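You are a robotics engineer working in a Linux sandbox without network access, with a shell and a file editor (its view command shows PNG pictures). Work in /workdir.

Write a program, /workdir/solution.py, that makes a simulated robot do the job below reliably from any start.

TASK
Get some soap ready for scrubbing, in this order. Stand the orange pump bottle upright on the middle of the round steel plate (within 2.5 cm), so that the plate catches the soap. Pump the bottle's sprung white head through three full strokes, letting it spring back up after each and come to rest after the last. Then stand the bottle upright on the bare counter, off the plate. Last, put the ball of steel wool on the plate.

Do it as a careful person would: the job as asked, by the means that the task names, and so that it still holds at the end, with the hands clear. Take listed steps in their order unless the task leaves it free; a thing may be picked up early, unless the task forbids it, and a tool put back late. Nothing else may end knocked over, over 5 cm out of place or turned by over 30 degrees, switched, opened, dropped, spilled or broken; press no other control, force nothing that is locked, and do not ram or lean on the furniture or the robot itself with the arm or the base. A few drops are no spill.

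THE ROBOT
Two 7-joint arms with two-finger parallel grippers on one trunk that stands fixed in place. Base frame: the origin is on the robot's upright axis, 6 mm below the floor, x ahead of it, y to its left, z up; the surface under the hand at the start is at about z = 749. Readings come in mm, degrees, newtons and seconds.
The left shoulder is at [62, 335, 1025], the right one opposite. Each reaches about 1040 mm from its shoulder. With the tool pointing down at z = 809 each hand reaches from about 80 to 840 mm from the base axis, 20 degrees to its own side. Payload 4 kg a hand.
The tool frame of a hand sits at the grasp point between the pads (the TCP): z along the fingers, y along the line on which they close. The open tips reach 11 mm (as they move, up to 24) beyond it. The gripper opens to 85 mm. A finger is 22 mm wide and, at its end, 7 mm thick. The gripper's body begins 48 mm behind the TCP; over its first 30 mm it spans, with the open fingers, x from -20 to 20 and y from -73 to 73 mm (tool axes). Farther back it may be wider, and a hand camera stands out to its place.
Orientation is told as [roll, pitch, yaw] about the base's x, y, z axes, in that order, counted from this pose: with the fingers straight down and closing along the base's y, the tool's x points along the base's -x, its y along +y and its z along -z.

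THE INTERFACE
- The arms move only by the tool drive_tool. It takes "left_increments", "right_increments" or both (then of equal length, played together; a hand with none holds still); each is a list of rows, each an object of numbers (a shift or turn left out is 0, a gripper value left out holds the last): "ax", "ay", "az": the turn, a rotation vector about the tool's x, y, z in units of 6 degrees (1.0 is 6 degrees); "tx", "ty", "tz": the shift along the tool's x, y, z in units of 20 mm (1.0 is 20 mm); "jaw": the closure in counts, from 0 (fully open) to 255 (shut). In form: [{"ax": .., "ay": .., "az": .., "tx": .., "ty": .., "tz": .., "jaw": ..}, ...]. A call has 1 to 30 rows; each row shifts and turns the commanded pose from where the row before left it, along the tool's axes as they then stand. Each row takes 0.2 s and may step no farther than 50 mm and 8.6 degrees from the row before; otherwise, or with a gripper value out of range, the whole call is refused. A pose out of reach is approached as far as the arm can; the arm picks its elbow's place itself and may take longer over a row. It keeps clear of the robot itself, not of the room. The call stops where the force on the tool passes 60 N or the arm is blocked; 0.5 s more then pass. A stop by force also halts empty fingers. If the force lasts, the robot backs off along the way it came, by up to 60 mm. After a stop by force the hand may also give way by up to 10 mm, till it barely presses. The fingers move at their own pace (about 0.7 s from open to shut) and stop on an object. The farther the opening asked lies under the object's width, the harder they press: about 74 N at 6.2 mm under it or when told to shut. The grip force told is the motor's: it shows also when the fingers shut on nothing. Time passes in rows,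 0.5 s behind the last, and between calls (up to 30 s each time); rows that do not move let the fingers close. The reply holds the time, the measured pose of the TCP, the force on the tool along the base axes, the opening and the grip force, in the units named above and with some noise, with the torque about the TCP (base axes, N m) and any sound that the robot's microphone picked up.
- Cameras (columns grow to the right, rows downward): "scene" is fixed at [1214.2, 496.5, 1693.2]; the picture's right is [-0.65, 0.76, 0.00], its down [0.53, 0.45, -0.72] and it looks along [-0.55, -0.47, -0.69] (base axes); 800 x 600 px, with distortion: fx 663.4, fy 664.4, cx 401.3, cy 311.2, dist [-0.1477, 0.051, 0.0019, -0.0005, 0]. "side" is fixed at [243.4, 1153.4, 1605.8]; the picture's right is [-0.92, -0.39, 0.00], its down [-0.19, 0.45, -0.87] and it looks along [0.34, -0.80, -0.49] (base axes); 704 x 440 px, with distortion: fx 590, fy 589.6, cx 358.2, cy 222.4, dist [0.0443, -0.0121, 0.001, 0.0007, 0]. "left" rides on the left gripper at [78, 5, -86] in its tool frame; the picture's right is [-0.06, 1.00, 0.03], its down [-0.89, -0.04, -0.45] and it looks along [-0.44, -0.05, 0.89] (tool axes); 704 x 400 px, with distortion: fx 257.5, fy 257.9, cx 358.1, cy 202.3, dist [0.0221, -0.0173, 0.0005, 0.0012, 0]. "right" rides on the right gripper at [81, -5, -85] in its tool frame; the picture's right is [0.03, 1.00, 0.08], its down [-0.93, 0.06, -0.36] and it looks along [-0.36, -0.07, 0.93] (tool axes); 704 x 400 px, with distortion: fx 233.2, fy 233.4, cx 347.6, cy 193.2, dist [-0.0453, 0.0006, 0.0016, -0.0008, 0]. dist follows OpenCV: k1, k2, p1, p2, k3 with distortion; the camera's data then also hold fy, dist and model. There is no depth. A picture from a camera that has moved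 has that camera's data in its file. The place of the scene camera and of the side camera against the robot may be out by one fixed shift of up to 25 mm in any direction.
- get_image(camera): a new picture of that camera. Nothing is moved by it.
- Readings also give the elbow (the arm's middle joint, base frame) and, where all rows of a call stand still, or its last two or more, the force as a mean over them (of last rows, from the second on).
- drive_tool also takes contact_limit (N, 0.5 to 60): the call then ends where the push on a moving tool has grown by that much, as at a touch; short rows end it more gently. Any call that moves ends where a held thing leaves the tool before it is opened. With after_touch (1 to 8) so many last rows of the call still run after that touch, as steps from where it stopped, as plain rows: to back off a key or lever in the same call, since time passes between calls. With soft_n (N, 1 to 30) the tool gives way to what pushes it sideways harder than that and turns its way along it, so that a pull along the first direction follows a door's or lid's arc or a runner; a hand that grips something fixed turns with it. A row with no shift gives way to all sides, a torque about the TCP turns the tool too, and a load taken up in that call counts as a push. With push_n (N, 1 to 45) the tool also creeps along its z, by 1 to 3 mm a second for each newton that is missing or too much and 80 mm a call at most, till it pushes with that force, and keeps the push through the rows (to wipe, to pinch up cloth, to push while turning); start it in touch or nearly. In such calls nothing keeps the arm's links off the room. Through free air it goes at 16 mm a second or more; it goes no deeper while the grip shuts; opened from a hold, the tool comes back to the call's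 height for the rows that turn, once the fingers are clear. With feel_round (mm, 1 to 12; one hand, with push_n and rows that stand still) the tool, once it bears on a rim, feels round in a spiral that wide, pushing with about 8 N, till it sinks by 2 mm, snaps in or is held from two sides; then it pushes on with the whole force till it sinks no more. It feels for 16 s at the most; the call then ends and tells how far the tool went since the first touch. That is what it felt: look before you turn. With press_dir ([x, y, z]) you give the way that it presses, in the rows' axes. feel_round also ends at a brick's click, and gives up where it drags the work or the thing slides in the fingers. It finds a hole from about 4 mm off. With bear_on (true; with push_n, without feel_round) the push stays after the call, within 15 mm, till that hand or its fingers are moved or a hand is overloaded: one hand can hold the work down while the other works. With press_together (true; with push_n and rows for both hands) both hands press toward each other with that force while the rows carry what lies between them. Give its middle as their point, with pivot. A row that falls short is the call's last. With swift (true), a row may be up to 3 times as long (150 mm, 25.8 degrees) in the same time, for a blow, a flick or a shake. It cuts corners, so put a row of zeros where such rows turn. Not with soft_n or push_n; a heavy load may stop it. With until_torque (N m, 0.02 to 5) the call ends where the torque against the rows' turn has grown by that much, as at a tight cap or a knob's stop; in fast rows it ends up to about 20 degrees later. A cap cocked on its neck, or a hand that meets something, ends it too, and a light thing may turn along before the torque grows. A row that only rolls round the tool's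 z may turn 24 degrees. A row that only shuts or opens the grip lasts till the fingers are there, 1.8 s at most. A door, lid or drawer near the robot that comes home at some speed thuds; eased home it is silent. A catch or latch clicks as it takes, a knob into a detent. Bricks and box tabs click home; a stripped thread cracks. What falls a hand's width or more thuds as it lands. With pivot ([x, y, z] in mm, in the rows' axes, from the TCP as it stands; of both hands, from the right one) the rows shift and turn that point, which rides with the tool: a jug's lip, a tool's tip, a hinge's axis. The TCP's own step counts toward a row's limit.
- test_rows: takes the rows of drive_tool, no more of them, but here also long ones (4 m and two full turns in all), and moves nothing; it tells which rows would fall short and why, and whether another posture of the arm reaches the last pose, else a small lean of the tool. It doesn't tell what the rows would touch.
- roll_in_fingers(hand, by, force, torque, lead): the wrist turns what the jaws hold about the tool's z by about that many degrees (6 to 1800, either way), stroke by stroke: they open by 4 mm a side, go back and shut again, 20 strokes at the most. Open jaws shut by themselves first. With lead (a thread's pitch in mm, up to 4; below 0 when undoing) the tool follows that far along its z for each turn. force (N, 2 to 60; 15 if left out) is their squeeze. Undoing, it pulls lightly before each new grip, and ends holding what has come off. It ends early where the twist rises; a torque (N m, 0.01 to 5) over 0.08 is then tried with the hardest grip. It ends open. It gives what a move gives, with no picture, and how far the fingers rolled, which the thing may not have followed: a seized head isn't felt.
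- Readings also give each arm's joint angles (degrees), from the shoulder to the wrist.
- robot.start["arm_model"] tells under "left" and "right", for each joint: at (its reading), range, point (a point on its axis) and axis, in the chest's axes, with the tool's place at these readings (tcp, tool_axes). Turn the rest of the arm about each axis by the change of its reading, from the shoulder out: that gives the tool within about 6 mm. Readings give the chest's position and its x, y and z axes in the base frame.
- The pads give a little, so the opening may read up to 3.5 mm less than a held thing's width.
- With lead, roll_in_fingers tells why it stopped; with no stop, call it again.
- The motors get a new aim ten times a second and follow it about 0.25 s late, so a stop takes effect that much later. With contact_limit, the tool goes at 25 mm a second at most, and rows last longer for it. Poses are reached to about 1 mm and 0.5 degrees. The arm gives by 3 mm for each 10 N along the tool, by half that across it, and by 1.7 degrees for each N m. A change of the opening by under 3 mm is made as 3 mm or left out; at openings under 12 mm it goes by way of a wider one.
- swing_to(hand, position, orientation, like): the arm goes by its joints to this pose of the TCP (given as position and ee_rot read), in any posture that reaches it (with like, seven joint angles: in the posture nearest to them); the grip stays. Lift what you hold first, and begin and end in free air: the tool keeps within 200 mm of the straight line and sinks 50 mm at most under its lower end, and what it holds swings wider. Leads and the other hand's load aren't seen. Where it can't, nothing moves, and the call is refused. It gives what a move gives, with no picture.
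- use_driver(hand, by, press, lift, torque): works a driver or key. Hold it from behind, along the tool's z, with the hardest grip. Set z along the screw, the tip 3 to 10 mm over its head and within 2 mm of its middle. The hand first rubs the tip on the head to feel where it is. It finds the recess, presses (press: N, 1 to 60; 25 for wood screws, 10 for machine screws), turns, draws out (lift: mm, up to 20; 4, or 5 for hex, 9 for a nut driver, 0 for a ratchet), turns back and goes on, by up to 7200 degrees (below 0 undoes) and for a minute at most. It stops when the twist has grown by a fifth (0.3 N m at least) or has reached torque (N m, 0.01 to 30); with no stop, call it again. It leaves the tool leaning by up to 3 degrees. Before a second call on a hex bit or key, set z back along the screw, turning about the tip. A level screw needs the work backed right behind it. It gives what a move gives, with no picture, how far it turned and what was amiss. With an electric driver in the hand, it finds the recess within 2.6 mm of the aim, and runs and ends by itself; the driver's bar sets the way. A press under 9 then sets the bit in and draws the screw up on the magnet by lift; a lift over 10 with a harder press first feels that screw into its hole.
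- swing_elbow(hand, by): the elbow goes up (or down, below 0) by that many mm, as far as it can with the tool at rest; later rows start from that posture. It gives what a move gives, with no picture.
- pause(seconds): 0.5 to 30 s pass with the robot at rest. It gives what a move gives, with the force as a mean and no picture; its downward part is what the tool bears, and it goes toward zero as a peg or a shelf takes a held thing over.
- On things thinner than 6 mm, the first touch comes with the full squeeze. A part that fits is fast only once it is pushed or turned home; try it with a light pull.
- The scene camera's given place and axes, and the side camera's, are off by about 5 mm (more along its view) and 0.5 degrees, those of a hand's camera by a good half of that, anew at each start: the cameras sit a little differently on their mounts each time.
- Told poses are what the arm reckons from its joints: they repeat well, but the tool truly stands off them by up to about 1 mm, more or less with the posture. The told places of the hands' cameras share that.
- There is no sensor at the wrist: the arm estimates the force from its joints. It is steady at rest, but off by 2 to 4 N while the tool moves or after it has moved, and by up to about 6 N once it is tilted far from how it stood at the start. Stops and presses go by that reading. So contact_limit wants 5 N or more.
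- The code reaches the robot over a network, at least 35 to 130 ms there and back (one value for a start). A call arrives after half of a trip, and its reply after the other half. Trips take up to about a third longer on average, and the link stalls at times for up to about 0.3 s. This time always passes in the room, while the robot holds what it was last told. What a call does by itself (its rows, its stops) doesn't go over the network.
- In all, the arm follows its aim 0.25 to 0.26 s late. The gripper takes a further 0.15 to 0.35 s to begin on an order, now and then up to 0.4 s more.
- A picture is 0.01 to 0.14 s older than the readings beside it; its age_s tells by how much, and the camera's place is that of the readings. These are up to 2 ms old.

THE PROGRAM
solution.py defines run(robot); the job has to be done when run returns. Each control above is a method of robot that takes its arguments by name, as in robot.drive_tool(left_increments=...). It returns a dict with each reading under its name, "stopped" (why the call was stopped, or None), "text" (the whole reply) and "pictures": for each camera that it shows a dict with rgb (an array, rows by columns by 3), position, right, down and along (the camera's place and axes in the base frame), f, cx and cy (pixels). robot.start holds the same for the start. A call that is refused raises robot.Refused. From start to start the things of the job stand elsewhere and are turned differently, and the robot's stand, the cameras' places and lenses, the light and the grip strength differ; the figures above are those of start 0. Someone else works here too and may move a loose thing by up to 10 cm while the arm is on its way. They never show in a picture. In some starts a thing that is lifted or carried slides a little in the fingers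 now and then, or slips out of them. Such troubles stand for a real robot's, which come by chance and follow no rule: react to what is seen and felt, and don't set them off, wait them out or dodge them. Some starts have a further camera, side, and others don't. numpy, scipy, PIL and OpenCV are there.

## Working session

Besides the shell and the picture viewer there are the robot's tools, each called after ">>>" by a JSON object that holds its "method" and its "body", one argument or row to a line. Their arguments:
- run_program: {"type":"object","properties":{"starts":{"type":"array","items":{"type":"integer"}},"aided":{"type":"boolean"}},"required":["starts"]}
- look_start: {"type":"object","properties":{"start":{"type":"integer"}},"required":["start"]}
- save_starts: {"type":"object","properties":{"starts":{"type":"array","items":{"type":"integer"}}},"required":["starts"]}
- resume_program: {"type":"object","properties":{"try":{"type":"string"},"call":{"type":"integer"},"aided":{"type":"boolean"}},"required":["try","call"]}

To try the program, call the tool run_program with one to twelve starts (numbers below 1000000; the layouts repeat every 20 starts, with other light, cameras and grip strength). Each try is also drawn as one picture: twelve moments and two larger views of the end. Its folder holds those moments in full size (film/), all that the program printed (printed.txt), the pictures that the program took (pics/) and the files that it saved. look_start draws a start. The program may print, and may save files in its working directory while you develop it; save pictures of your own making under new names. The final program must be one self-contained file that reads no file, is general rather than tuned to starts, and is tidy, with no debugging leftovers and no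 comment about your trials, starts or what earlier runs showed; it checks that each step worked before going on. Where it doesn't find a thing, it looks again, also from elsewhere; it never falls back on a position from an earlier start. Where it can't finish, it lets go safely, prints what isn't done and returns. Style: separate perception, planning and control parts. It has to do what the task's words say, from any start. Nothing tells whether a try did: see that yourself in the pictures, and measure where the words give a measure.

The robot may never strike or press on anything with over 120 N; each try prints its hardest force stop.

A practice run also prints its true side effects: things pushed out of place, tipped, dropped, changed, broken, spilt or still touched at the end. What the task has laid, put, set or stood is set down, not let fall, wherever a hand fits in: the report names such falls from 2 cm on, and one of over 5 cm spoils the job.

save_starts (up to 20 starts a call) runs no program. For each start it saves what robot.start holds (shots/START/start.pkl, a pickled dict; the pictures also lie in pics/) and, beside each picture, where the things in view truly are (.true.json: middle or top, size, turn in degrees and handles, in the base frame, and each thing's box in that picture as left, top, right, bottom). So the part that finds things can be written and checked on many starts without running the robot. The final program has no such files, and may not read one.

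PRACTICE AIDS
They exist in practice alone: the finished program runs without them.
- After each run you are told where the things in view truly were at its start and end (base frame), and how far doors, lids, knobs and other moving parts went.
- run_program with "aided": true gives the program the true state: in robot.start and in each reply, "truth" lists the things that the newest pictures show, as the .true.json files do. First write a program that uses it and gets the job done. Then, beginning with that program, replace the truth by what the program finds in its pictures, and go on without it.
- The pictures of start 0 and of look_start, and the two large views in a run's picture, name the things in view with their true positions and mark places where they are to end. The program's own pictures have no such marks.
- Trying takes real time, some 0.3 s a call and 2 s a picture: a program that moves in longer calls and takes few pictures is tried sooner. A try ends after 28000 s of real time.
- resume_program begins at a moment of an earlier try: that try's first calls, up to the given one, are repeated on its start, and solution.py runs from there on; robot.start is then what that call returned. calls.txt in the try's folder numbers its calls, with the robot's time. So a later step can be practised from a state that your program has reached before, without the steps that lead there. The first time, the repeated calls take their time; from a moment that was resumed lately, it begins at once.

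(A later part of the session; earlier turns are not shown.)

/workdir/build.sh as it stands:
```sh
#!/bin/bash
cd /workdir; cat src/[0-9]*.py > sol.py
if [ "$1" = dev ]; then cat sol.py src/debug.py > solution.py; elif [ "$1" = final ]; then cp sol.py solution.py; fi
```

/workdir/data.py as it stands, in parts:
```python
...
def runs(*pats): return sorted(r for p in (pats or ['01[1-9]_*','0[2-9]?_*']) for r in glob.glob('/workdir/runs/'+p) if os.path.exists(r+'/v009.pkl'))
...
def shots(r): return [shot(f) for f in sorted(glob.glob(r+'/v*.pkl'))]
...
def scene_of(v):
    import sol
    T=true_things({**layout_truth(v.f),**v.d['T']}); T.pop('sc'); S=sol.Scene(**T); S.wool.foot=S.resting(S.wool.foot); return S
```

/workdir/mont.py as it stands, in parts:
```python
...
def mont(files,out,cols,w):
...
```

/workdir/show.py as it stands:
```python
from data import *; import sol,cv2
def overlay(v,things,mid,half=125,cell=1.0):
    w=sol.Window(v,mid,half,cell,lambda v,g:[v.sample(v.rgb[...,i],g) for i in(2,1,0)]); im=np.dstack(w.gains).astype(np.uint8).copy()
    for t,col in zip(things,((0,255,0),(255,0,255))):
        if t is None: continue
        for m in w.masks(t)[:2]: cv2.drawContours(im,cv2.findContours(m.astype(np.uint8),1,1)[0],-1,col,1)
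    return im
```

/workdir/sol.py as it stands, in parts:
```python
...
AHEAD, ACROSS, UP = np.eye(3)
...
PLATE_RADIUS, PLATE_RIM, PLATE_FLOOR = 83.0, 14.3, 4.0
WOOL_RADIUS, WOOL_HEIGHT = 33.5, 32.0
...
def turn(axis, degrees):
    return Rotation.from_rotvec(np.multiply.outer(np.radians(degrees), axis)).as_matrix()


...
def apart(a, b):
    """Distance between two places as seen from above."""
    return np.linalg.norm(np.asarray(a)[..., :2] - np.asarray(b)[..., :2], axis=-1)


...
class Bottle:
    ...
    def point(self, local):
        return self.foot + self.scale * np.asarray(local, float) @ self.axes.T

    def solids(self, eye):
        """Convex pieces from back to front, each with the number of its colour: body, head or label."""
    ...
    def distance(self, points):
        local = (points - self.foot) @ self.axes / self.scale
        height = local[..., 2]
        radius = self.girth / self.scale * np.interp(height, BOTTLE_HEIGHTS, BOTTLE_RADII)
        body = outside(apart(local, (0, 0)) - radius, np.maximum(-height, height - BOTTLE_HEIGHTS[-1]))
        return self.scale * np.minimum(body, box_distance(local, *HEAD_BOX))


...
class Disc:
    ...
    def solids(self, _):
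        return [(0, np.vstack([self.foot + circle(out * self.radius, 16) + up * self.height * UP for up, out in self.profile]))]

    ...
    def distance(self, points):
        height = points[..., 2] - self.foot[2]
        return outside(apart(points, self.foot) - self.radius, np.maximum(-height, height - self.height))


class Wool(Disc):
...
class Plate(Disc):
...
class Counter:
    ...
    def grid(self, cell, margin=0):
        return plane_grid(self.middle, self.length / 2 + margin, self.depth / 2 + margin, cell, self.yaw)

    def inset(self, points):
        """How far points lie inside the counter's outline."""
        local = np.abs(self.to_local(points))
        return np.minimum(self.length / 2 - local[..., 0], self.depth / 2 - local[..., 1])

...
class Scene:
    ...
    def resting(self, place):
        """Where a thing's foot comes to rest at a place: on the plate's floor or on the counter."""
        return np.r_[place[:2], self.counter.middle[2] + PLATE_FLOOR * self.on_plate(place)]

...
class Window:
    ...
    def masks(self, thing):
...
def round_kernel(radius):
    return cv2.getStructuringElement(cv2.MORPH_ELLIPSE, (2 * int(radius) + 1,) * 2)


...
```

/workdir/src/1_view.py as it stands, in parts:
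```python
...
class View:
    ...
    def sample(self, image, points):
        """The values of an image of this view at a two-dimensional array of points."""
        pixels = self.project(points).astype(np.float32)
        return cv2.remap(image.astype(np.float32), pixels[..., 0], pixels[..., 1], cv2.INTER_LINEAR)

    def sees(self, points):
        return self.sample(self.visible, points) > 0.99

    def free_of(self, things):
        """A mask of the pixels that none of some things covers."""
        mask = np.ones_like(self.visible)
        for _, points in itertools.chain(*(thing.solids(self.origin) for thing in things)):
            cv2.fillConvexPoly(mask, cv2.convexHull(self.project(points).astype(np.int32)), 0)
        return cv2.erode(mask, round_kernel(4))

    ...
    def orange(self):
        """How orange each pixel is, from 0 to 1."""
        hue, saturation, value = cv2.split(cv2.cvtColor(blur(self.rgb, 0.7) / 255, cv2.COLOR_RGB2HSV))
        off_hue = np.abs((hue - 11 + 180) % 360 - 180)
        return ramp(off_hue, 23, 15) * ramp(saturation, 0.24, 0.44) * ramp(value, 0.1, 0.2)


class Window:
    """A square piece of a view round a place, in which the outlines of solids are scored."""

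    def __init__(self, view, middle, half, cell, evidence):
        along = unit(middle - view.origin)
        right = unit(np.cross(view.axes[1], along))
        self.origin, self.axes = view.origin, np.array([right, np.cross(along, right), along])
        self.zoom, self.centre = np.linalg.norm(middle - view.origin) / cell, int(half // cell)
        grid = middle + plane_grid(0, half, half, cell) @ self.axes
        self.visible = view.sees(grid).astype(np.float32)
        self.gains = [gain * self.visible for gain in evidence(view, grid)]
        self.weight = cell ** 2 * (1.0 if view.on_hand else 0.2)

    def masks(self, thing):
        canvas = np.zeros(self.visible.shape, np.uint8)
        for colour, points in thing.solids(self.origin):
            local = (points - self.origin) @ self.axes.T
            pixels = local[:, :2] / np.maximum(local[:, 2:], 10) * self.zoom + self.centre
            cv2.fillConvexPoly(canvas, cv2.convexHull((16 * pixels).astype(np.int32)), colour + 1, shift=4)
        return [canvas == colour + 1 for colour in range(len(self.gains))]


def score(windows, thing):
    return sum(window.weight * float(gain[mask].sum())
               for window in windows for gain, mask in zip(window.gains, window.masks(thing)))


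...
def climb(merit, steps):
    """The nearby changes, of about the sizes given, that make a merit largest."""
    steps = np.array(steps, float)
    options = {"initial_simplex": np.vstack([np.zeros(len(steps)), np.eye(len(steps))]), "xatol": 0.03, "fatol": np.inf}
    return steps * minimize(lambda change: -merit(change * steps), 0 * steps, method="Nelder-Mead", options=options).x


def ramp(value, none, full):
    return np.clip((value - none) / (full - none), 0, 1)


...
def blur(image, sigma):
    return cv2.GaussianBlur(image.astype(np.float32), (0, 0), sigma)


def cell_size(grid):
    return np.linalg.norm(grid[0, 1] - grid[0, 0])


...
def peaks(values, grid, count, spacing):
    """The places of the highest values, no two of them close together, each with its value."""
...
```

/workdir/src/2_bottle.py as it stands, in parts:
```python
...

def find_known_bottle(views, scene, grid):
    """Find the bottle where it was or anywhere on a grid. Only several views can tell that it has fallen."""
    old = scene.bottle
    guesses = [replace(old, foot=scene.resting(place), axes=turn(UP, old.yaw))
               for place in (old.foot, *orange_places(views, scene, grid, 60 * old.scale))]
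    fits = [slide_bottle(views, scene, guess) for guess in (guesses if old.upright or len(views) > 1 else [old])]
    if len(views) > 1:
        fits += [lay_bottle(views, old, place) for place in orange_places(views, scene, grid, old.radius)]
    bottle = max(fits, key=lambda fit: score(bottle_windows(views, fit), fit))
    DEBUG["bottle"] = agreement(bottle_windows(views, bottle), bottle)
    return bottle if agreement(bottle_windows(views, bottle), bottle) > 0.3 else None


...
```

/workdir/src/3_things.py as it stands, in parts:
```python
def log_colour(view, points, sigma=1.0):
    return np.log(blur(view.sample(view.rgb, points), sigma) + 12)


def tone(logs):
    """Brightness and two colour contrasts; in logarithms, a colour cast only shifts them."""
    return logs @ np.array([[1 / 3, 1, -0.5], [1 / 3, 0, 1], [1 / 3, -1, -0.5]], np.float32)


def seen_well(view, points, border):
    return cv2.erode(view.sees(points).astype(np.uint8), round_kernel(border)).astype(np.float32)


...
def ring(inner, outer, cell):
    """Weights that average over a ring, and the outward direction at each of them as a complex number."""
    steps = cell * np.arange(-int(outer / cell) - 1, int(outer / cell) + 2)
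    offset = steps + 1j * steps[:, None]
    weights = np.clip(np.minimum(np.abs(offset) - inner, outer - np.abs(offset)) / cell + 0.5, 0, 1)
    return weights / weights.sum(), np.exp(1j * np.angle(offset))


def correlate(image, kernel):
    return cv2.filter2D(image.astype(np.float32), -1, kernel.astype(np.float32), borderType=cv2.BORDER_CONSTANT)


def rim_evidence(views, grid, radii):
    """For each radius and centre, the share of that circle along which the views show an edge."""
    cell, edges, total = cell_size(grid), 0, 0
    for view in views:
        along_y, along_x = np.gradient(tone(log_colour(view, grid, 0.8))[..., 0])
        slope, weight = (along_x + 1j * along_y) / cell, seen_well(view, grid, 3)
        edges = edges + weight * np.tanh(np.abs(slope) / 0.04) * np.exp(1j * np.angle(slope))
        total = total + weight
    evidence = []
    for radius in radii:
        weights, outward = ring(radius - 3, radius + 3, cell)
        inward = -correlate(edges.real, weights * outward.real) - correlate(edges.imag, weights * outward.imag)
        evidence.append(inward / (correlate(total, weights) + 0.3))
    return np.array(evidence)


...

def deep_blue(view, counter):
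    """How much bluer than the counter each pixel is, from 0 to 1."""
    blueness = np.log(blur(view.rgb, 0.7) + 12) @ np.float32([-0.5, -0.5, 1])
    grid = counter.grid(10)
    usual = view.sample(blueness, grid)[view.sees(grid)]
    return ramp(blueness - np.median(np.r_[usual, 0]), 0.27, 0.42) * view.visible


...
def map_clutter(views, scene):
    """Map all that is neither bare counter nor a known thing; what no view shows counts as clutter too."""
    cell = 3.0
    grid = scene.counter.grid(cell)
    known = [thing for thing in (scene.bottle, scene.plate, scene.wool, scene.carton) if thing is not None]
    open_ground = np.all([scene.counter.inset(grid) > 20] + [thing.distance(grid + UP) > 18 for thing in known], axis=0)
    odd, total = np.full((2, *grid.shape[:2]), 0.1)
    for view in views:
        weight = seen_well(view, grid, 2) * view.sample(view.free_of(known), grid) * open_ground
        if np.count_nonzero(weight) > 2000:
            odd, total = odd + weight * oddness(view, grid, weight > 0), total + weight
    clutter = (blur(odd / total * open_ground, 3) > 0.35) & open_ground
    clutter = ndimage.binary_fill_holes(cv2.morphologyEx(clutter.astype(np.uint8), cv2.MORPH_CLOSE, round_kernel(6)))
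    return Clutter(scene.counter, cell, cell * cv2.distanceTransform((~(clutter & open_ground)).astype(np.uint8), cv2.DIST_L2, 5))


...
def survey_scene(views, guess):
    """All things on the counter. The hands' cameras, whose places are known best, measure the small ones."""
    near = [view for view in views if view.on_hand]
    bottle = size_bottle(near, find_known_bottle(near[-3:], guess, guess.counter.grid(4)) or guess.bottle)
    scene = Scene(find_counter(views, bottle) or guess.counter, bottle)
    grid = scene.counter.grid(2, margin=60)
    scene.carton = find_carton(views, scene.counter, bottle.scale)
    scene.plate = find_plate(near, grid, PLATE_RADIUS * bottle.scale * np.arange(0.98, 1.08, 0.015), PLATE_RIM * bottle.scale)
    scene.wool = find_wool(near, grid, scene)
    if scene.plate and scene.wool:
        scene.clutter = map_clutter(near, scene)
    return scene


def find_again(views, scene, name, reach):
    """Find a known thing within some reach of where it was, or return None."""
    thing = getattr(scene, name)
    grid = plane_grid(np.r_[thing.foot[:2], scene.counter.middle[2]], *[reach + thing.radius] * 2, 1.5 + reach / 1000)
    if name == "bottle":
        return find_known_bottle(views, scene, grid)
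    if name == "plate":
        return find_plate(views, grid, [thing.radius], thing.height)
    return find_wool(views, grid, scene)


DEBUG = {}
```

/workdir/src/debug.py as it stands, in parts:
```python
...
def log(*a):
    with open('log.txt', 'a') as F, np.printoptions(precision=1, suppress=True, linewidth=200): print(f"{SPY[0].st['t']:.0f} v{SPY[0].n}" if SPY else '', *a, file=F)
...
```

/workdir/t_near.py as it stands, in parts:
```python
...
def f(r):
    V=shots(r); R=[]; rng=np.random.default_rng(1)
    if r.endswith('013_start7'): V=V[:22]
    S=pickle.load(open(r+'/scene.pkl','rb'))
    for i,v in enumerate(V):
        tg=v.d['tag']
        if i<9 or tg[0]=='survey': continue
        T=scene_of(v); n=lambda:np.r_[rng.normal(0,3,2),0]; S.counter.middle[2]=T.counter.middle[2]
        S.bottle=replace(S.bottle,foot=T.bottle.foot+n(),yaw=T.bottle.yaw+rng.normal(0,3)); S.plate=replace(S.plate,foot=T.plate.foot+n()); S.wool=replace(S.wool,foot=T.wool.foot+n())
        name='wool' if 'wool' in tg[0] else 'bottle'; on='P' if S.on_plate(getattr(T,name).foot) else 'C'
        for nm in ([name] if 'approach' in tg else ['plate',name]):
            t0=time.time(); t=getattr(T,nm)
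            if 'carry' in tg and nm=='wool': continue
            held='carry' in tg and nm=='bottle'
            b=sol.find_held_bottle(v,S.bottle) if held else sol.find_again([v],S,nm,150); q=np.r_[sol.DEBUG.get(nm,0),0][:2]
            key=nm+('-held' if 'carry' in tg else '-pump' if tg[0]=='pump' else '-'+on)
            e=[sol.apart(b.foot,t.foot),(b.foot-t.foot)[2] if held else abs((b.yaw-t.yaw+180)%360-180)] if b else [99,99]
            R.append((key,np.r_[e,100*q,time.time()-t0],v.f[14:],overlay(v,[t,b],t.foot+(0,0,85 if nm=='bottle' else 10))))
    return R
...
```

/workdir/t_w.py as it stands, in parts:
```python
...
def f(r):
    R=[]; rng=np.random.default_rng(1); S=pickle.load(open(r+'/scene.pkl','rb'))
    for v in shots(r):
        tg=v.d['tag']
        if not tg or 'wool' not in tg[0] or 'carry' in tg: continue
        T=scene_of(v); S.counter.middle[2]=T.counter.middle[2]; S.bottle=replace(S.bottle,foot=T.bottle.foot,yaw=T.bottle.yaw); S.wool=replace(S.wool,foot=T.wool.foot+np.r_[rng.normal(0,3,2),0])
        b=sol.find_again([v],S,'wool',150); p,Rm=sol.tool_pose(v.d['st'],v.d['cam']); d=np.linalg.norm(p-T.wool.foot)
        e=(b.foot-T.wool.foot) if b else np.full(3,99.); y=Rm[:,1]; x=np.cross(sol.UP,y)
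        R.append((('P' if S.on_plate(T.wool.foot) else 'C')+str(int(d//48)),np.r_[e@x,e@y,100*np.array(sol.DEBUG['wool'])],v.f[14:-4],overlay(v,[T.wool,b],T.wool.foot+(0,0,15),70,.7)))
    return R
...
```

View /workdir/m1.png

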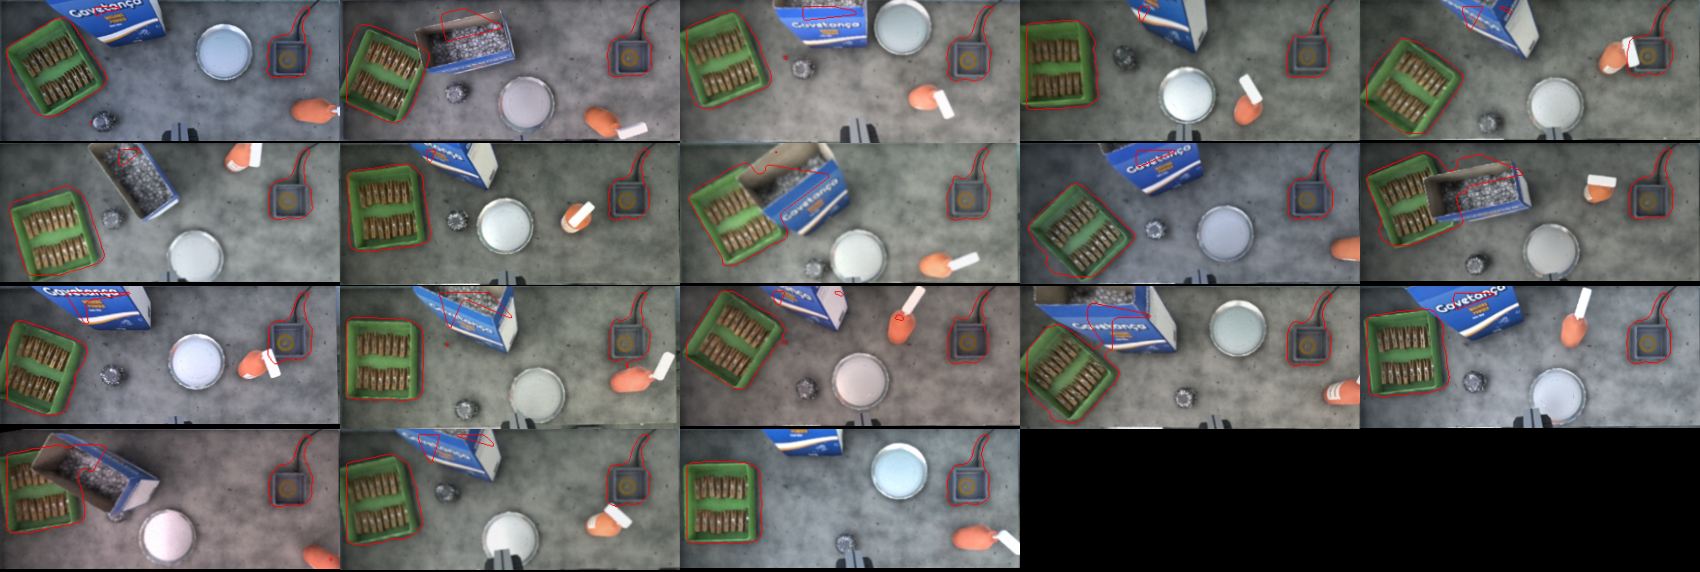

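```bash
cd /workdir && export OMP_NUM_THREADS=1 && python - <<'E'
p='src/3_things.py'; s=open(p).read()
a=s.index('def rim_evidence'); b=s.index('def deep_blue')
s=s[:a]+'''def unhidden(view, grid, things):
    """One where a view shows a grid's points with none of some things in the way, else zero."""
    return seen_well(view, grid, 3) * view.sample(view.free_of(things), grid)


def rim_evidence(views, grid, radii, hiding):
    """For each radius and centre, the share of that circle along which an edge runs, best if brighter inside."""
    cell, signed, unsigned, total = cell_size(grid), 0, 0, 0
    for view in views:
        along_y, along_x = np.gradient(log_colour(view, grid, 0.8).max(axis=-1))
        slope, weight = (along_x + 1j * along_y) / cell, unhidden(view, grid, hiding)
        strength, direction = weight * np.tanh(np.abs(slope) / 0.04), np.exp(1j * np.angle(slope))
        signed, unsigned, total = signed + strength * direction, unsigned + strength * direction ** 2, total + weight
    evidence = []
    for radius in radii:
        weights, outward = ring(radius - 3, radius + 3, cell)
        match = correlate(signed, -weights * outward) + MIX * correlate(unsigned, weights * outward ** 2)
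        evidence.append(match / (1 + MIX) / (correlate(total, weights) + 0.3))
    return np.array(evidence)


def find_plate(views, grid, scene):
    """The bright circle of the plate's size. In doubt, a known plate lies where it was."""
    old, scale = scene.plate, scene.bottle.scale
    radii = [old.radius] if old else PLATE_RADIUS * scale * np.arange(0.98, 1.08, 0.015)
    evidence = rim_evidence(views, grid + UP * PLATE_RIM * scale, radii, (scene.bottle, scene.wool, scene.carton))
    bonus = 0.12 * (apart(grid, old.foot) < 12) if old else 0
    (foot, best), (_, second) = peaks((evidence.max(axis=0) + bonus) * (scene.counter.inset(grid) > 20), grid, 2, 60)
    DEBUG["plate"] = best, second
    return Plate(foot, radii[np.argmax(evidence.max(axis=(1, 2)))], PLATE_RIM * scale) if best > 0.3 else None


def glitter(view, grid):
    """How much each point shows a fine, colourless pattern, from 0 to 1."""
    block = max(5, int(7 * view.focal[0] / np.linalg.norm(grid.mean(axis=(0, 1)) - view.origin))) | 1
    bright = np.log(blur(view.rgb.mean(axis=2), 0.7) + 20)
    fine = view.sample(np.sqrt(np.maximum(cv2.cornerMinEigenVal(bright - blur(bright, 2.5), block), 0)), grid) + 1e-5
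    colour, seen = tone(log_colour(view, grid, 2.0))[..., 1:], view.sees(grid)
    if seen.sum() < 500:
        return np.zeros_like(fine)
    tint = np.linalg.norm(colour - np.median(colour[seen], axis=0), axis=-1)
    return ramp(np.log(fine / np.percentile(fine[seen], 40)), 0.6, 1.4) * ramp(tint, 0.42, 0.27)


def wool_evidence(view, grid):
    return [glitter(view, grid) - 0.6]


def find_wool(views, grid, scene):
    """The round patch of glitter that lies on the counter or on the plate."""
    def moved(by):
        return Wool(scene.resting(foot[:2] + by), radius, height)

    cell, radius, height = cell_size(grid), WOOL_RADIUS * scene.bottle.scale, WOOL_HEIGHT * scene.bottle.scale
    level = grid + UP * 0.55 * height
    weights = [unhidden(view, level, (scene.bottle, scene.carton)) for view in views]
    sparkle, total = sum(weight * glitter(view, level) for weight, view in zip(weights, views)), sum(weights)
    inner, outer = ring(0.3 * radius, radius, cell)[0], ring(radius + 4, radius + 20, cell)[0]
    evidence = (correlate(sparkle, inner) / (correlate(total, inner) + 0.3)
                - correlate(sparkle, outer) / (correlate(total, outer) + 0.01))
    free = (scene.counter.inset(grid) > 10) & (scene.distance(level, ("counter", "plate", "wool", "clutter")) > radius / 2)
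    (foot, best), (_, second) = peaks(blur(evidence, 2) * free, grid, 2, 60)
    DEBUG["wool"] = best, second
    if best < 0.25:
        return None
    windows = [Window(view, foot + UP * height / 2, 3.5 * radius, 1.0, wool_evidence) for view in views]
    return moved(climb(lambda by: score(windows, replace(moved(by), radius=radius + GROW)) - PRIOR * by @ by, (6, 6)))


'''+s[b:]
s=s.replace('''def correlate(image, kernel):
    return cv2.filter2D(image.astype(np.float32), -1, kernel.astype(np.float32), borderType=cv2.BORDER_CONSTANT)''','''def correlate(image, kernel):
    """The sum of products with a kernel round each point; complex numbers multiply as plane vectors."""
    if np.iscomplexobj(kernel):
        return correlate(image.real, kernel.real) + correlate(image.imag, kernel.imag)
    return cv2.filter2D(image.astype(np.float32), -1, kernel.astype(np.float32), borderType=cv2.BORDER_CONSTANT)''')
s=s.replace("find_plate(near, grid, PLATE_RADIUS * bottle.scale * np.arange(0.98, 1.08, 0.015), PLATE_RIM * bottle.scale)","find_plate(near, grid, scene)")
s=s.replace("weight = seen_well(view, grid, 2) * view.sample(view.free_of(known), grid) * open_ground","weight = unhidden(view, grid, known) * open_ground")
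a=s.index('    if name == "bottle":\n        return find_known'); b=s.index('DEBUG = {}')
s=s[:a]+'''    return {"bottle": find_known_bottle, "plate": find_plate, "wool": find_wool}[name](views, grid, scene)


'''+s[b:]
s=s.replace("find_known_bottle(near[-3:], guess, guess.counter.grid(4))","find_known_bottle(near[-3:], guess.counter.grid(4), guess)")
s=s.replace("DEBUG = {}","DEBUG = {}; import os; MIX, GROW, PRIOR = eval(os.environ.get('P', '0.5, 2, 0.1'))")
open(p,'w').write(s)
p='src/2_bottle.py'; s=open(p).read(); s=s.replace("def find_known_bottle(views, scene, grid)","def find_known_bottle(views, grid, scene)"); open(p,'w').write(s)
p='src/1_view.py'; s=open(p).read(); s=s.replace("thing.solids(self.origin) for thing in things)","thing.solids(self.origin) for thing in things if thing)"); open(p,'w').write(s)
s=open('t_near.py').read().replace("yaw=T.bottle.yaw+rng.normal(0,3)","axes=sol.turn(sol.UP,T.bottle.yaw+rng.normal(0,3))")
s=s.replace("        name='wool' if","        if 'wool' in tg[0] and 'carry' in tg: S.wool.foot[2]+=38\n        name='wool' if"); open('t_near.py','w').write(s)
s=open('t_w.py').read().replace("yaw=T.bottle.yaw","axes=T.bottle.axes"); open('t_w.py','w').write(s)
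E
./build.sh; for P in 0.5,0,0.1 0.5,3,0.1 0.5,3,0.5; do P=$P python t_w.py | head -4; done; P=0,2,0.1 python t_near.py | grep ^plate;  python t_near.py
```

```text
C0 15 [-109.7    0.7    2.7    4.3    6. ] [-199.8   -2.1   -0.8    1.5    1.9] [34.8 52.9 60.7 63.6 66.1] [ 4.3  5.6  9.2 15.1 29.7]
C1 15 [-3.3 -1.6  1.1  2.7  4.6] [-6.  -2.6 -1.6  2.4  4. ] [31.7 57.2 65.5 68.  68.5] [ 4.1  7.6 10.9 17.5 26.8]
C2 15 [-4.7 -2.5  0.5  1.8  4.3] [-4.8 -2.3 -1.2  1.8  2.8] [44.6 59.  64.7 67.7 69.2] [ 6.1  8.1 13.8 19.9 34.7]
P2 14 [-5.9 -4.2  1.   3.1  5.2] [-4.7 -3.7 -0.5  1.9  2.2] [35.7 38.2 54.7 63.7 67.1] [ 9.2  9.7 13.1 19.4 27.8]
C0 15 [-111.9   -1.8   -0.3    1.5    2.2] [-198.7   -2.6   -0.1    1.6    1.9] [34.8 52.9 60.7 63.6 66.1] [ 4.3  5.6  9.2 15.1 29.7]
C1 15 [-3.6 -1.1 -0.6  0.4  0.9] [-3.8 -2.5 -0.6  2.   2.9] [31.7 57.2 65.5 68.  68.5] [ 4.1  7.6 10.9 17.5 26.8]
C2 15 [-3.  -1.9 -0.7  0.8  2.2] [-3.6 -2.7 -1.4  1.4  3.1] [44.6 59.  64.7 67.7 69.2] [ 6.1  8.1 13.8 19.9 34.7]
P2 14 [-3.2 -2.6 -1.1  0.2  1.5] [-4.4 -3.7 -1.5  1.8  3. ] [35.7 38.2 54.7 63.7 67.1] [ 9.2  9.7 13.1 19.4 27.8]
C0 15 [-91.5  -2.4  -0.2   1.    3.8] [-220.3   -2.6   -0.1    1.3    1.7] [34.8 52.9 60.7 63.6 66.1] [ 4.3  5.6  9.2 15.1 29.7]
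C1 15 [-3.6 -2.2 -0.6  0.4  0.7] [-3.6 -2.5 -0.6  2.   3. ] [31.7 57.2 65.5 68.  68.5] [ 4.1  7.6 10.9 17.5 26.8]
C2 15 [-3.3 -2.4 -0.7  0.8  1.7] [-3.6 -2.7 -1.4  1.6  2.9] [44.6 59.  64.7 67.7 69.2] [ 6.1  8.1 13.8 19.9 34.7]
P2 14 [-5.  -3.3 -1.1  0.2  0.8] [-4.6 -3.6 -1.6  1.2  2.9] [35.7 38.2 54.7 63.7 67.1] [ 9.2  9.7 13.1 19.4 27.8]
plate-C 18 xy [ 3.   7.4 99. ] yaw/z [ 0.  0.  0. 99.] q [12.  49.1 65.3] q2 23 t 0.1
plate-P 31 xy [3.  7.  9.8] yaw/z [0. 0. 0. 0.] q [32.4 38.1 55.9] q2 31 t 0.1
plate-held 47 xy [ 3.3  7.1 21. ] yaw/z [0. 0. 0. 0.] q [30.8 41.9 55.9] q2 36 t 0.1
plate-pump 51 xy [3.6 5.8 7. ] yaw/z [0. 0. 0. 0.] q [44.5 50.3 59. ] q2 23 t 0.1
bottle-C 83 xy [ 2.7  5.2 99. ] yaw/z [ 0.   0.6  1.7 99. ] q [-18.   34.5  75. ] q2 0 t 0.2
bottle-P 68 xy [ 3.5 99.  99. ] yaw/z [ 0.   0.7 99.  99. ] q [-7.2 21.7 58.3] q2 0 t 0.2
bottle-held 33 xy [3.5 6.  7. ] yaw/z [-6.  -1.   2.8  9.3] q [-7.2 29.8 64.3] q2 0 t 0.0
bottle-pump 85 xy [ 3.   6.3 99. ] yaw/z [  0.    1.4   3.8 161.7] q [21.7 49.4 66. ] q2 0 t 0.2
plate-C 18 xy [ 3.   7.4 99. ] yaw/z [ 0.  0.  0. 99.] q [12.  49.9 65. ] q2 22 t 0.0
plate-P 31 xy [3.  6.9 9.6] yaw/z [0. 0. 0. 0.] q [39.  42.2 57.3] q2 30 t 0.0
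plate-held 47 xy [2.8 6.6 9.6] yaw/z [0. 0. 0. 0.] q [32.5 42.2 56.7] q2 35 t 0.0
plate-pump 51 xy [4.  5.8 7.7] yaw/z [0. 0. 0. 0.] q [47.7 53.2 59.3] q2 21 t 0.0
wool-C 42 xy [  2.4   4.  225.4] yaw/z [0. 0. 0. 0.] q [31.7 45.4 62.7] q2 35 t 0.1
wool-P 14 xy [2.8 4.4 5.6] yaw/z [0. 0. 0. 0.] q [35.6 36.8 54.8] q2 28 t 0.1
[('wool-C', '012_start9/v031', 225.0, 0.0, 33.0), ('bottle-C', '012_start1/v010', 99.0, 99.0, -11.0), ('bottle-C', '012_start1/v011', 99.0, 99.0, 6.0), ('bottle-C', '012_start1/v012', 99.0, 99.0, 21.0), ('bottle-P', '012_start1/v014', 99.0, 99.0, 11.0), ('bottle-P', '012_start1/v020', 99.0, 99.0, 10.0), ('bottle-P', '012_start1/v021', 99.0, 99.0, 11.0), ('bottle-P', '012_start1/v022', 99.0, 99.0, 27.0), ('bottle-C', '012_start1/v024', 99.0, 99.0, -18.0), ('plate-C', '012_start9/v013', 99.0, 99.0, 12.0), ('bottle-P', '012_start9/v024', 99.0, 99.0, 16.0), ('bottle-P', '012_start9/v025', 99.0, 99.0, 10.0)]
```

View /workdir/m1.png

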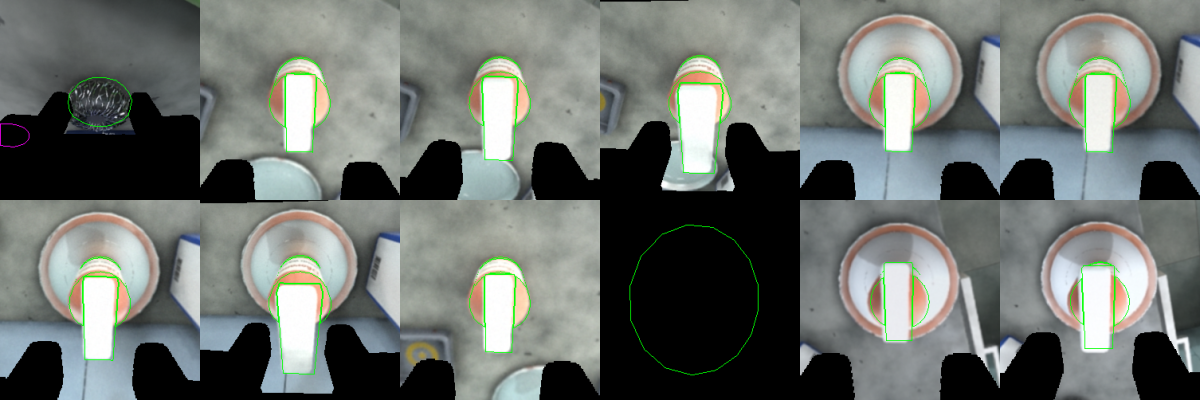

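```bash
cd /workdir && export OMP_NUM_THREADS=1 && cat > t_x.py <<'E'
from show import *; from mont import mont
from multiprocessing import Pool
def f(r):
    H=np.zeros((2,3,100,120))
    for v in shots(r)[:22]:
        if not v.on_hand: continue
        T=scene_of(v); w=sol.Window(v,T.bottle.point((0,0,85)),200,1.0,lambda v,g:[v.sample(v.rgb[...,i],g) for i in range(3)])
        rgb=np.dstack(w.gains); m=w.masks(T.bottle); vis=w.visible>0
        pos=(cv2.erode(m[0].astype(np.uint8),sol.round_kernel(4))>0)&vis; neg=(cv2.dilate(m[0].astype(np.uint8),sol.round_kernel(6))==0)&vis
        h,s,val=cv2.split(cv2.cvtColor(rgb/255,cv2.COLOR_RGB2HSV)); h=(h+180)%360-180
        for i,k in enumerate((pos,neg)):
            if k.sum()>100:
                for j,(a,b) in enumerate(((0,.45),(.45,.9),(.9,2))):
                    kk=k&(val>=a)&(val<b); H[i,j]+=np.histogram2d(s[kk],h[kk],(100,120),((0,1),(-50,70)))[0]/k.sum()*(1,8)[i]
    return H
H=sum(Pool(2).map(f,runs())); ims=[]
for j in range(3):
    im=np.clip(np.log1p(np.dstack([H[1,j]*0,H[0,j],H[1,j]])*300)*45,0,255).astype(np.uint8); im[::10,:,0]=160; im[:,::10,0]=160; im[:,50,0]=255; ims.append(cv2.resize(im[::-1],None,fx=4,fy=4,interpolation=0))
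mont(ims,'m1.png',3,480)
E
python t_x.py
```

```text
(no output)
```

View /workdir/m1.png

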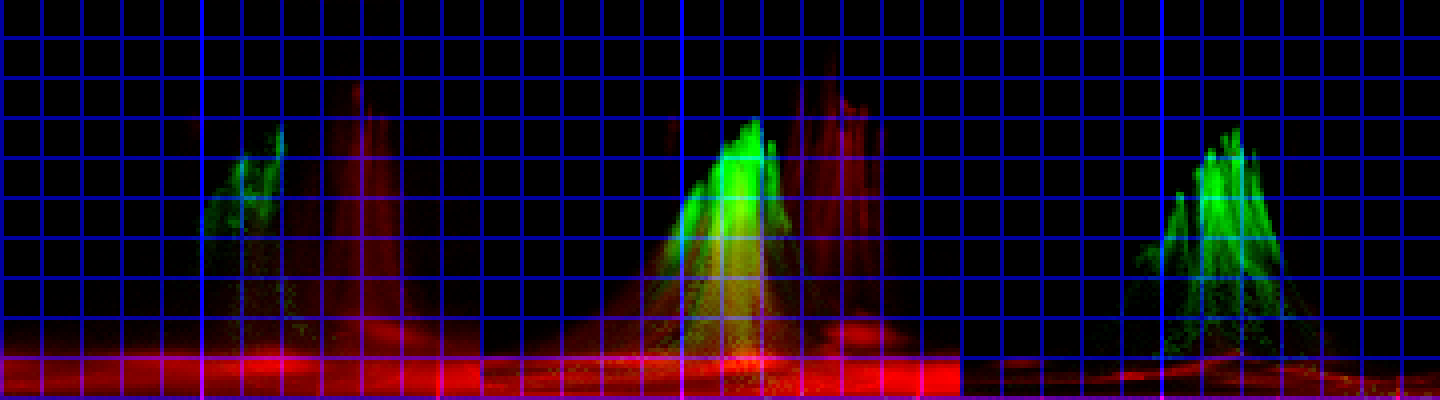

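```bash
cd /workdir && export OMP_NUM_THREADS=1 && python - <<'E'
p='src/1_view.py'; s=open(p).read()
a=s.index('        off_hue = '); b=s.index('\n\nclass Window')
s=s[:a]+'''        glare = ramp(value, 0.82, 0.97)
        off_hue = np.abs((hue - 11 - 4 * glare + 180) % 360 - 180) - 5 * glare
        return ramp(off_hue, 23, 15) * ramp(saturation + 0.09 * glare, 0.21, 0.39) * ramp(value, 0.1, 0.2)
'''+s[b:]
s=s.replace('"""How orange each pixel is, from 0 to 1."""','"""How orange each pixel is, from 0 to 1; glare makes orange paler and yellower."""')
open(p,'w').write(s)
p='src/2_bottle.py'; s=open(p).read(); s=s.replace("bottle), bottle) > 0.3 else None","bottle), bottle) > 0 else None"); open(p,'w').write(s)
p='src/3_things.py'; s=open(p).read()
s=s.replace("; import os; MIX, GROW, PRIOR = eval(os.environ.get('P', '0.5, 2, 0.1'))","").replace("correlate(signed, -weights * outward) + MIX * correlate(unsigned, weights * outward ** 2)","2 * correlate(signed, -weights * outward) + correlate(unsigned, weights * outward ** 2)").replace("match / (1 + MIX)","match / 3").replace("GROW","3").replace("PRIOR","0.2")
s=s.replace('''def rim_evidence''','''def likeliest(evidence, grid, old):
    """The place on a grid with enough evidence for a thing, or None. In doubt, it lies where it was."""
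    (place, best), (_, second) = peaks(evidence + (0.12 * (apart(grid, old.foot) < 15) if old else 0), grid, 2, 60)
    DEBUG["last"] = best, second
    return place if best > 0.28 else None


def rim_evidence''')
a=s.index('    bonus = 0.12'); b=s.index('def glitter')
s=s[:a]+'''    foot = likeliest(evidence.max(axis=0) * (scene.counter.inset(grid) > 20), grid, old)
    DEBUG["plate"] = DEBUG["last"]
    return None if foot is None else Plate(foot, radii[np.argmax(evidence.max(axis=(1, 2)))], PLATE_RIM * scale)


'''+s[b:]
s=s.replace("The bright circle of the plate's size. In doubt, a known plate lies where it was.","The bright circle of the plate's size.")
s=s.replace('''    (foot, best), (_, second) = peaks(blur(evidence, 2) * free, grid, 2, 60)
    DEBUG["wool"] = best, second
    if best < 0.25:
''','''    foot = likeliest(blur(evidence, 2) * free, grid, scene.wool)
    DEBUG["wool"] = DEBUG["last"]
    if foot is None:
''')
s=s.replace('''    free = (scene.counter.inset(grid) > 10) & (scene.distance(level, ("counter", "plate", "wool", "clutter")) > radius / 2)''','''    free = np.all([scene.counter.inset(grid) > 10] + [thing.distance(level) > radius / 2 for thing in tall if thing], axis=0)''')
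s=s.replace('''    level = grid + UP * 0.55 * height
    weights = [unhidden(view, level, (scene.bottle, scene.carton)) for view in views]''','''    level, tall = grid + UP * 0.55 * height, (scene.bottle, scene.carton)
    weights = [unhidden(view, level, tall) for view in views]''')
open(p,'w').write(s)
E
./build.sh; python t_s.py; python t_near.py
```

```text
l r f b|l r f b|B s|P r e e2|W e e2|K yaw h|t
[[-36. -11. -15. -22. -25.  -6.  -5.  -2.   1. -38.   1.  -5.  38.  15.   0.  45.  21.   2.  -6. -12.   6.]
 [-19.  -5.  -5.  -2. -18.  -5.  -0.   1.   1. -18.   1.   0.  44.  19.   2.  53.  22.   3.  -1.   2.   6.]
 [ -4.   2.  -1.   5. -13.   1.   2.   5.   2.   3.   3.   1.  59.  22.   3.  60.  26.   5.   1.   9.   6.]
 [  5.   6.   6.  13.  -5.   3.   8.   8.   4.   9.   4.   2.  68.  25.   4.  66.  30.   9.   4.  18.   7.]
 [ 34.   7.  11.  19.  -1.   5.   9.  13.   7.  18.   6.   3.  78.  26.   6.  71.  33.  54.   7.  24.   8.]]
2_start1 [-3.  3.  3. -1. -9.  2.  1.  7.  2.  8.  2.  2. 74. 21.  2. 56. 26. 54. -6.  5.  8.]
bottle-C 83 xy [2.1 4.6 5.8] yaw/z [0.  0.5 1.3 2.9] q [44.7 60.8 81.1] q2 0 t 0.2
bottle-P 68 xy [2.6 4.9 8.9] yaw/z [0.  0.6 1.3 3.4] q [26.2 45.7 67.8] q2 0 t 0.2
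bottle-held 33 xy [3.4 5.8 6.2] yaw/z [-6.4 -1.3  3.3  7.1] q [29.7 45.3 69.2] q2 0 t 0.0
bottle-pump 85 xy [ 3.1  5.8 31.6] yaw/z [  0.    1.2   3.9 164. ] q [49.6 55.6 72.2] q2 0 t 0.2
plate-C 18 xy [ 2.8  7.  99. ] yaw/z [ 0.  0.  0. 99.] q [12.  51.3 65.3] q2 21 t 0.0
plate-P 31 xy [3.  5.5 8.1] yaw/z [0. 0. 0. 0.] q [35.6 42.5 59.2] q2 30 t 0.0
plate-held 47 xy [ 3.2  7.4 18.2] yaw/z [0. 0. 0. 0.] q [35.1 43.4 57. ] q2 35 t 0.0
plate-pump 51 xy [3.6 5.8 7.7] yaw/z [0. 0. 0. 0.] q [48.1 52.8 60.5] q2 20 t 0.0
wool-C 42 xy [2.3 4.  4.7] yaw/z [0. 0. 0. 0.] q [39.8 56.1 75.4] q2 34 t 0.1
wool-P 14 xy [2.4 4.5 5. ] yaw/z [0. 0. 0. 0.] q [41.6 48.2 67.3] q2 28 t 0.1
[('plate-C', '012_start9/v013', 99.0, 99.0, 12.0), ('bottle-pump', '013_start16/v017', 32.0, 164.0, 50.0), ('bottle-pump', '013_start16/v018', 31.0, 162.0, 54.0), ('plate-held', '012_start10/v032', 18.0, 0.0, 37.0), ('plate-held', '013_start16/v023', 10.0, 0.0, 56.0), ('plate-held', '013_start12/v032', 9.0, 0.0, 38.0), ('bottle-P', '013_start5/v022', 9.0, 1.0, 58.0), ('plate-held', '012_start1/v023', 9.0, 0.0, 35.0), ('plate-C', '013_start16/v024', 8.0, 0.0, 53.0), ('plate-P', '013_start12/v033', 8.0, 0.0, 40.0), ('plate-held', '013_start16/v013', 8.0, 0.0, 55.0), ('plate-pump', '013_start16/v017', 8.0, 0.0, 49.0)]
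```

View /workdir/m1.png

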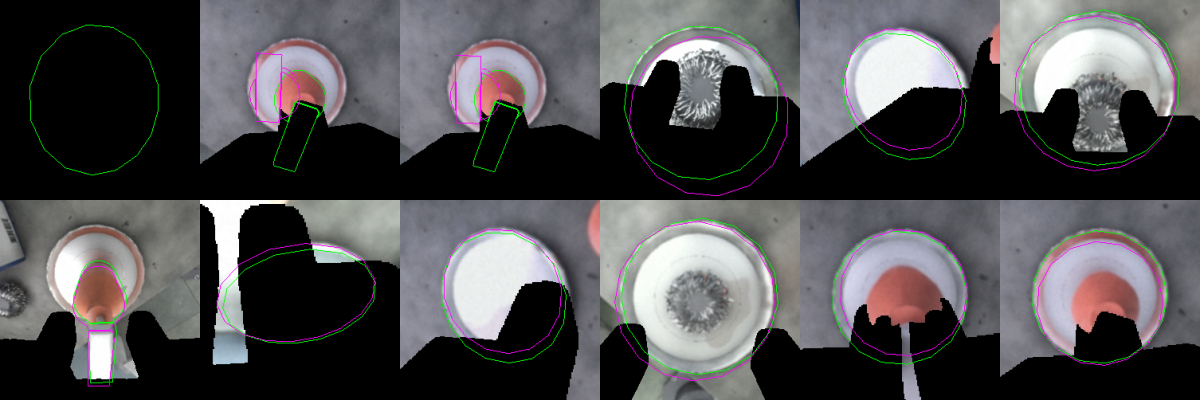

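```bash
cd /workdir; grep -n -B14 -A4 "STOPPED.*blocked" runs/013_start11/log.txt | head -40 | cut -c1-150; grep -c . runs/013_start11/log.txt; grep -n "def find_again" -A8 src/3_things.py
```

```text
77-95 v18   drv l 1 [728.4, 86.2, 888.8] [1.5, 0.2, 6.9] 0.0 12.0 15.3 0
78-96 v18   drv l 1 [728.4, 86.2, 888.7] [0.3, 0.7, 9.0] 0.0 12.3 15.3 0
79-97 v18   drv l 1 [728.4, 86.2, 888.7] [-0.5, 1.0, 11.3] 0.0 12.0 15.3 0
80-98 v18   drv l 1 [728.4, 86.2, 888.6] [-1.8, 1.6, 14.9] 0.0 11.9 15.3 0
81-98 v18   drv l 1 [728.4, 86.2, 888.6] [-1.6, 0.8, 16.8] 0.0 12.0 15.3 0
82-99 v18   drv l 1 [728.4, 86.2, 888.5] [-2.8, 1.3, 19.7] 0.0 12.4 15.3 0
83-100 v18   drv l 1 [728.4, 86.2, 888.5] [-4.2, 1.9, 22.5] 0.0 11.9 15.3 0
84-101 v18   drv l 1 [728.5, 86.2, 888.5] [-5.8, 2.3, 26.1] 0.0 11.7 15.3 0
85-102 v18   drv l 1 [729.3, 86.0, 888.3] [-5.8, 2.0, 28.4] 0.0 11.7 15.3 0
86-102 v18   drv l 1 [729.5, 86.0, 888.3] [-6.2, 1.4, 30.9] 0.0 12.3 15.3 0
87-103 v18   drv l 1 [729.4, 86.0, 888.2] [-4.6, 1.6, 33.0] 0.0 11.6 15.3 0
88-104 v18   drv l 1 [729.3, 86.0, 888.2] [-3.7, 1.6, 35.7] 0.0 12.7 15.3 0
89-105 v18   drv l 1 [729.5, 86.0, 888.2] [-4.8, 1.7, 38.1] 0.0 12.2 15.3 0
90-106 v18   drv l 1 [729.5, 85.9, 889.5] [-1.9, -0.2, 3.0] 0.0 12.0 14.5 0
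91:106 v18 STOPPED drive_tool stopped in row 1 (left hand): the arm was blocked; the commanded pose is now the measured one
92-109 v18   drv l 11 [735.5, 83.2, 952.4] [-0.4, 0.1, -1.0] 0.0 16.6 -0.0 0
93-112 v18 press -> True (0.1s)
94-114 v18   drv l 8 [728.9, 86.7, 914.8] [-0.7, -0.7, -0.9] 0.0 16.4 -0.0 0
95-114 v19 find_again plate [730.  86. 715.] 0 err [0. 0. 0.] 0 (0.0s)
--
109-125 v19   drv l 1 [728.8, 86.8, 888.8] [0.8, -1.4, 6.9] 0.0 11.8 15.3 0
110-126 v19   drv l 1 [729.0, 86.7, 888.8] [-0.5, -0.6, 10.0] 0.0 12.3 15.3 0
111-126 v19   drv l 1 [729.1, 86.7, 888.7] [-1.1, -0.2, 12.3] 0.0 12.0 15.3 0
112-127 v19   drv l 1 [729.5, 86.4, 888.4] [-2.2, 0.2, 15.6] 0.0 12.6 15.3 0
113-128 v19   drv l 1 [729.5, 86.2, 888.4] [-2.6, 0.9, 17.9] 0.0 12.1 15.3 0
114-129 v19   drv l 1 [729.6, 86.3, 888.4] [-3.2, 0.5, 20.3] 0.0 12.2 15.3 0
115-130 v19   drv l 1 [729.9, 86.2, 888.3] [-3.7, 0.8, 22.6] 0.0 12.1 15.3 0
116-130 v19   drv l 1 [729.7, 86.3, 888.3] [-2.9, 1.5, 25.5] 0.0 12.2 15.3 0
117-131 v19   drv l 1 [729.7, 86.4, 888.3] [-2.5, 0.7, 27.4] 0.0 12.3 15.3 0
118-132 v19   drv l 1 [729.7, 86.3, 888.2] [-2.3, 1.2, 29.7] 0.0 12.1 15.3 0
119-133 v19   drv l 1 [729.7, 86.4, 888.2] [-2.8, 0.8, 32.3] 0.0 12.6 15.3 0
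120-134 v19   drv l 1 [729.7, 86.3, 888.2] [-2.5, 0.9, 34.3] 0.0 11.7 15.3 0
121-134 v19   drv l 1 [729.7, 86.4, 888.2] [-2.5, 0.4, 36.8] 0.0 12.2 15.3 0
122-136 v19   drv l 1 [730.0, 86.3, 890.2] [-2.1, -0.3, 3.1] 0.0 11.8 14.1 0
123:136 v19 STOPPED drive_tool stopped in row 1 (left hand): the arm was blocked; the commanded pose is now the measured one
124-139 v19   drv l 11 [736.8, 83.6, 952.6] [-0.7, 0.2, -1.7] 0.0 16.7 -0.0 0
125-141 v19 press -> True (0.1s)
126-144 v19   drv l 8 [728.9, 86.5, 914.3] [-0.9, 0.1, -1.7] 0.0 15.9 -0.0 0
127-145 v19   drv l 6 [720.0, 100.9, 977.8] [0.1, 0.6, -1.5] 0.0 16.7 -0.0 0
171
247:def find_again(views, scene, name, reach):
248-    """Find a known thing within some reach of where it was, or return None."""
249-    thing = getattr(scene, name)
250-    grid = plane_grid(np.r_[thing.foot[:2], scene.counter.middle[2]], *[reach + thing.radius] * 2, 1.5 + reach / 1000)
251-    return {"bottle": find_known_bottle, "plate": find_plate, "wool": find_wool}[name](views, grid, scene)
252-
253-
254-DEBUG = {}
255-
```

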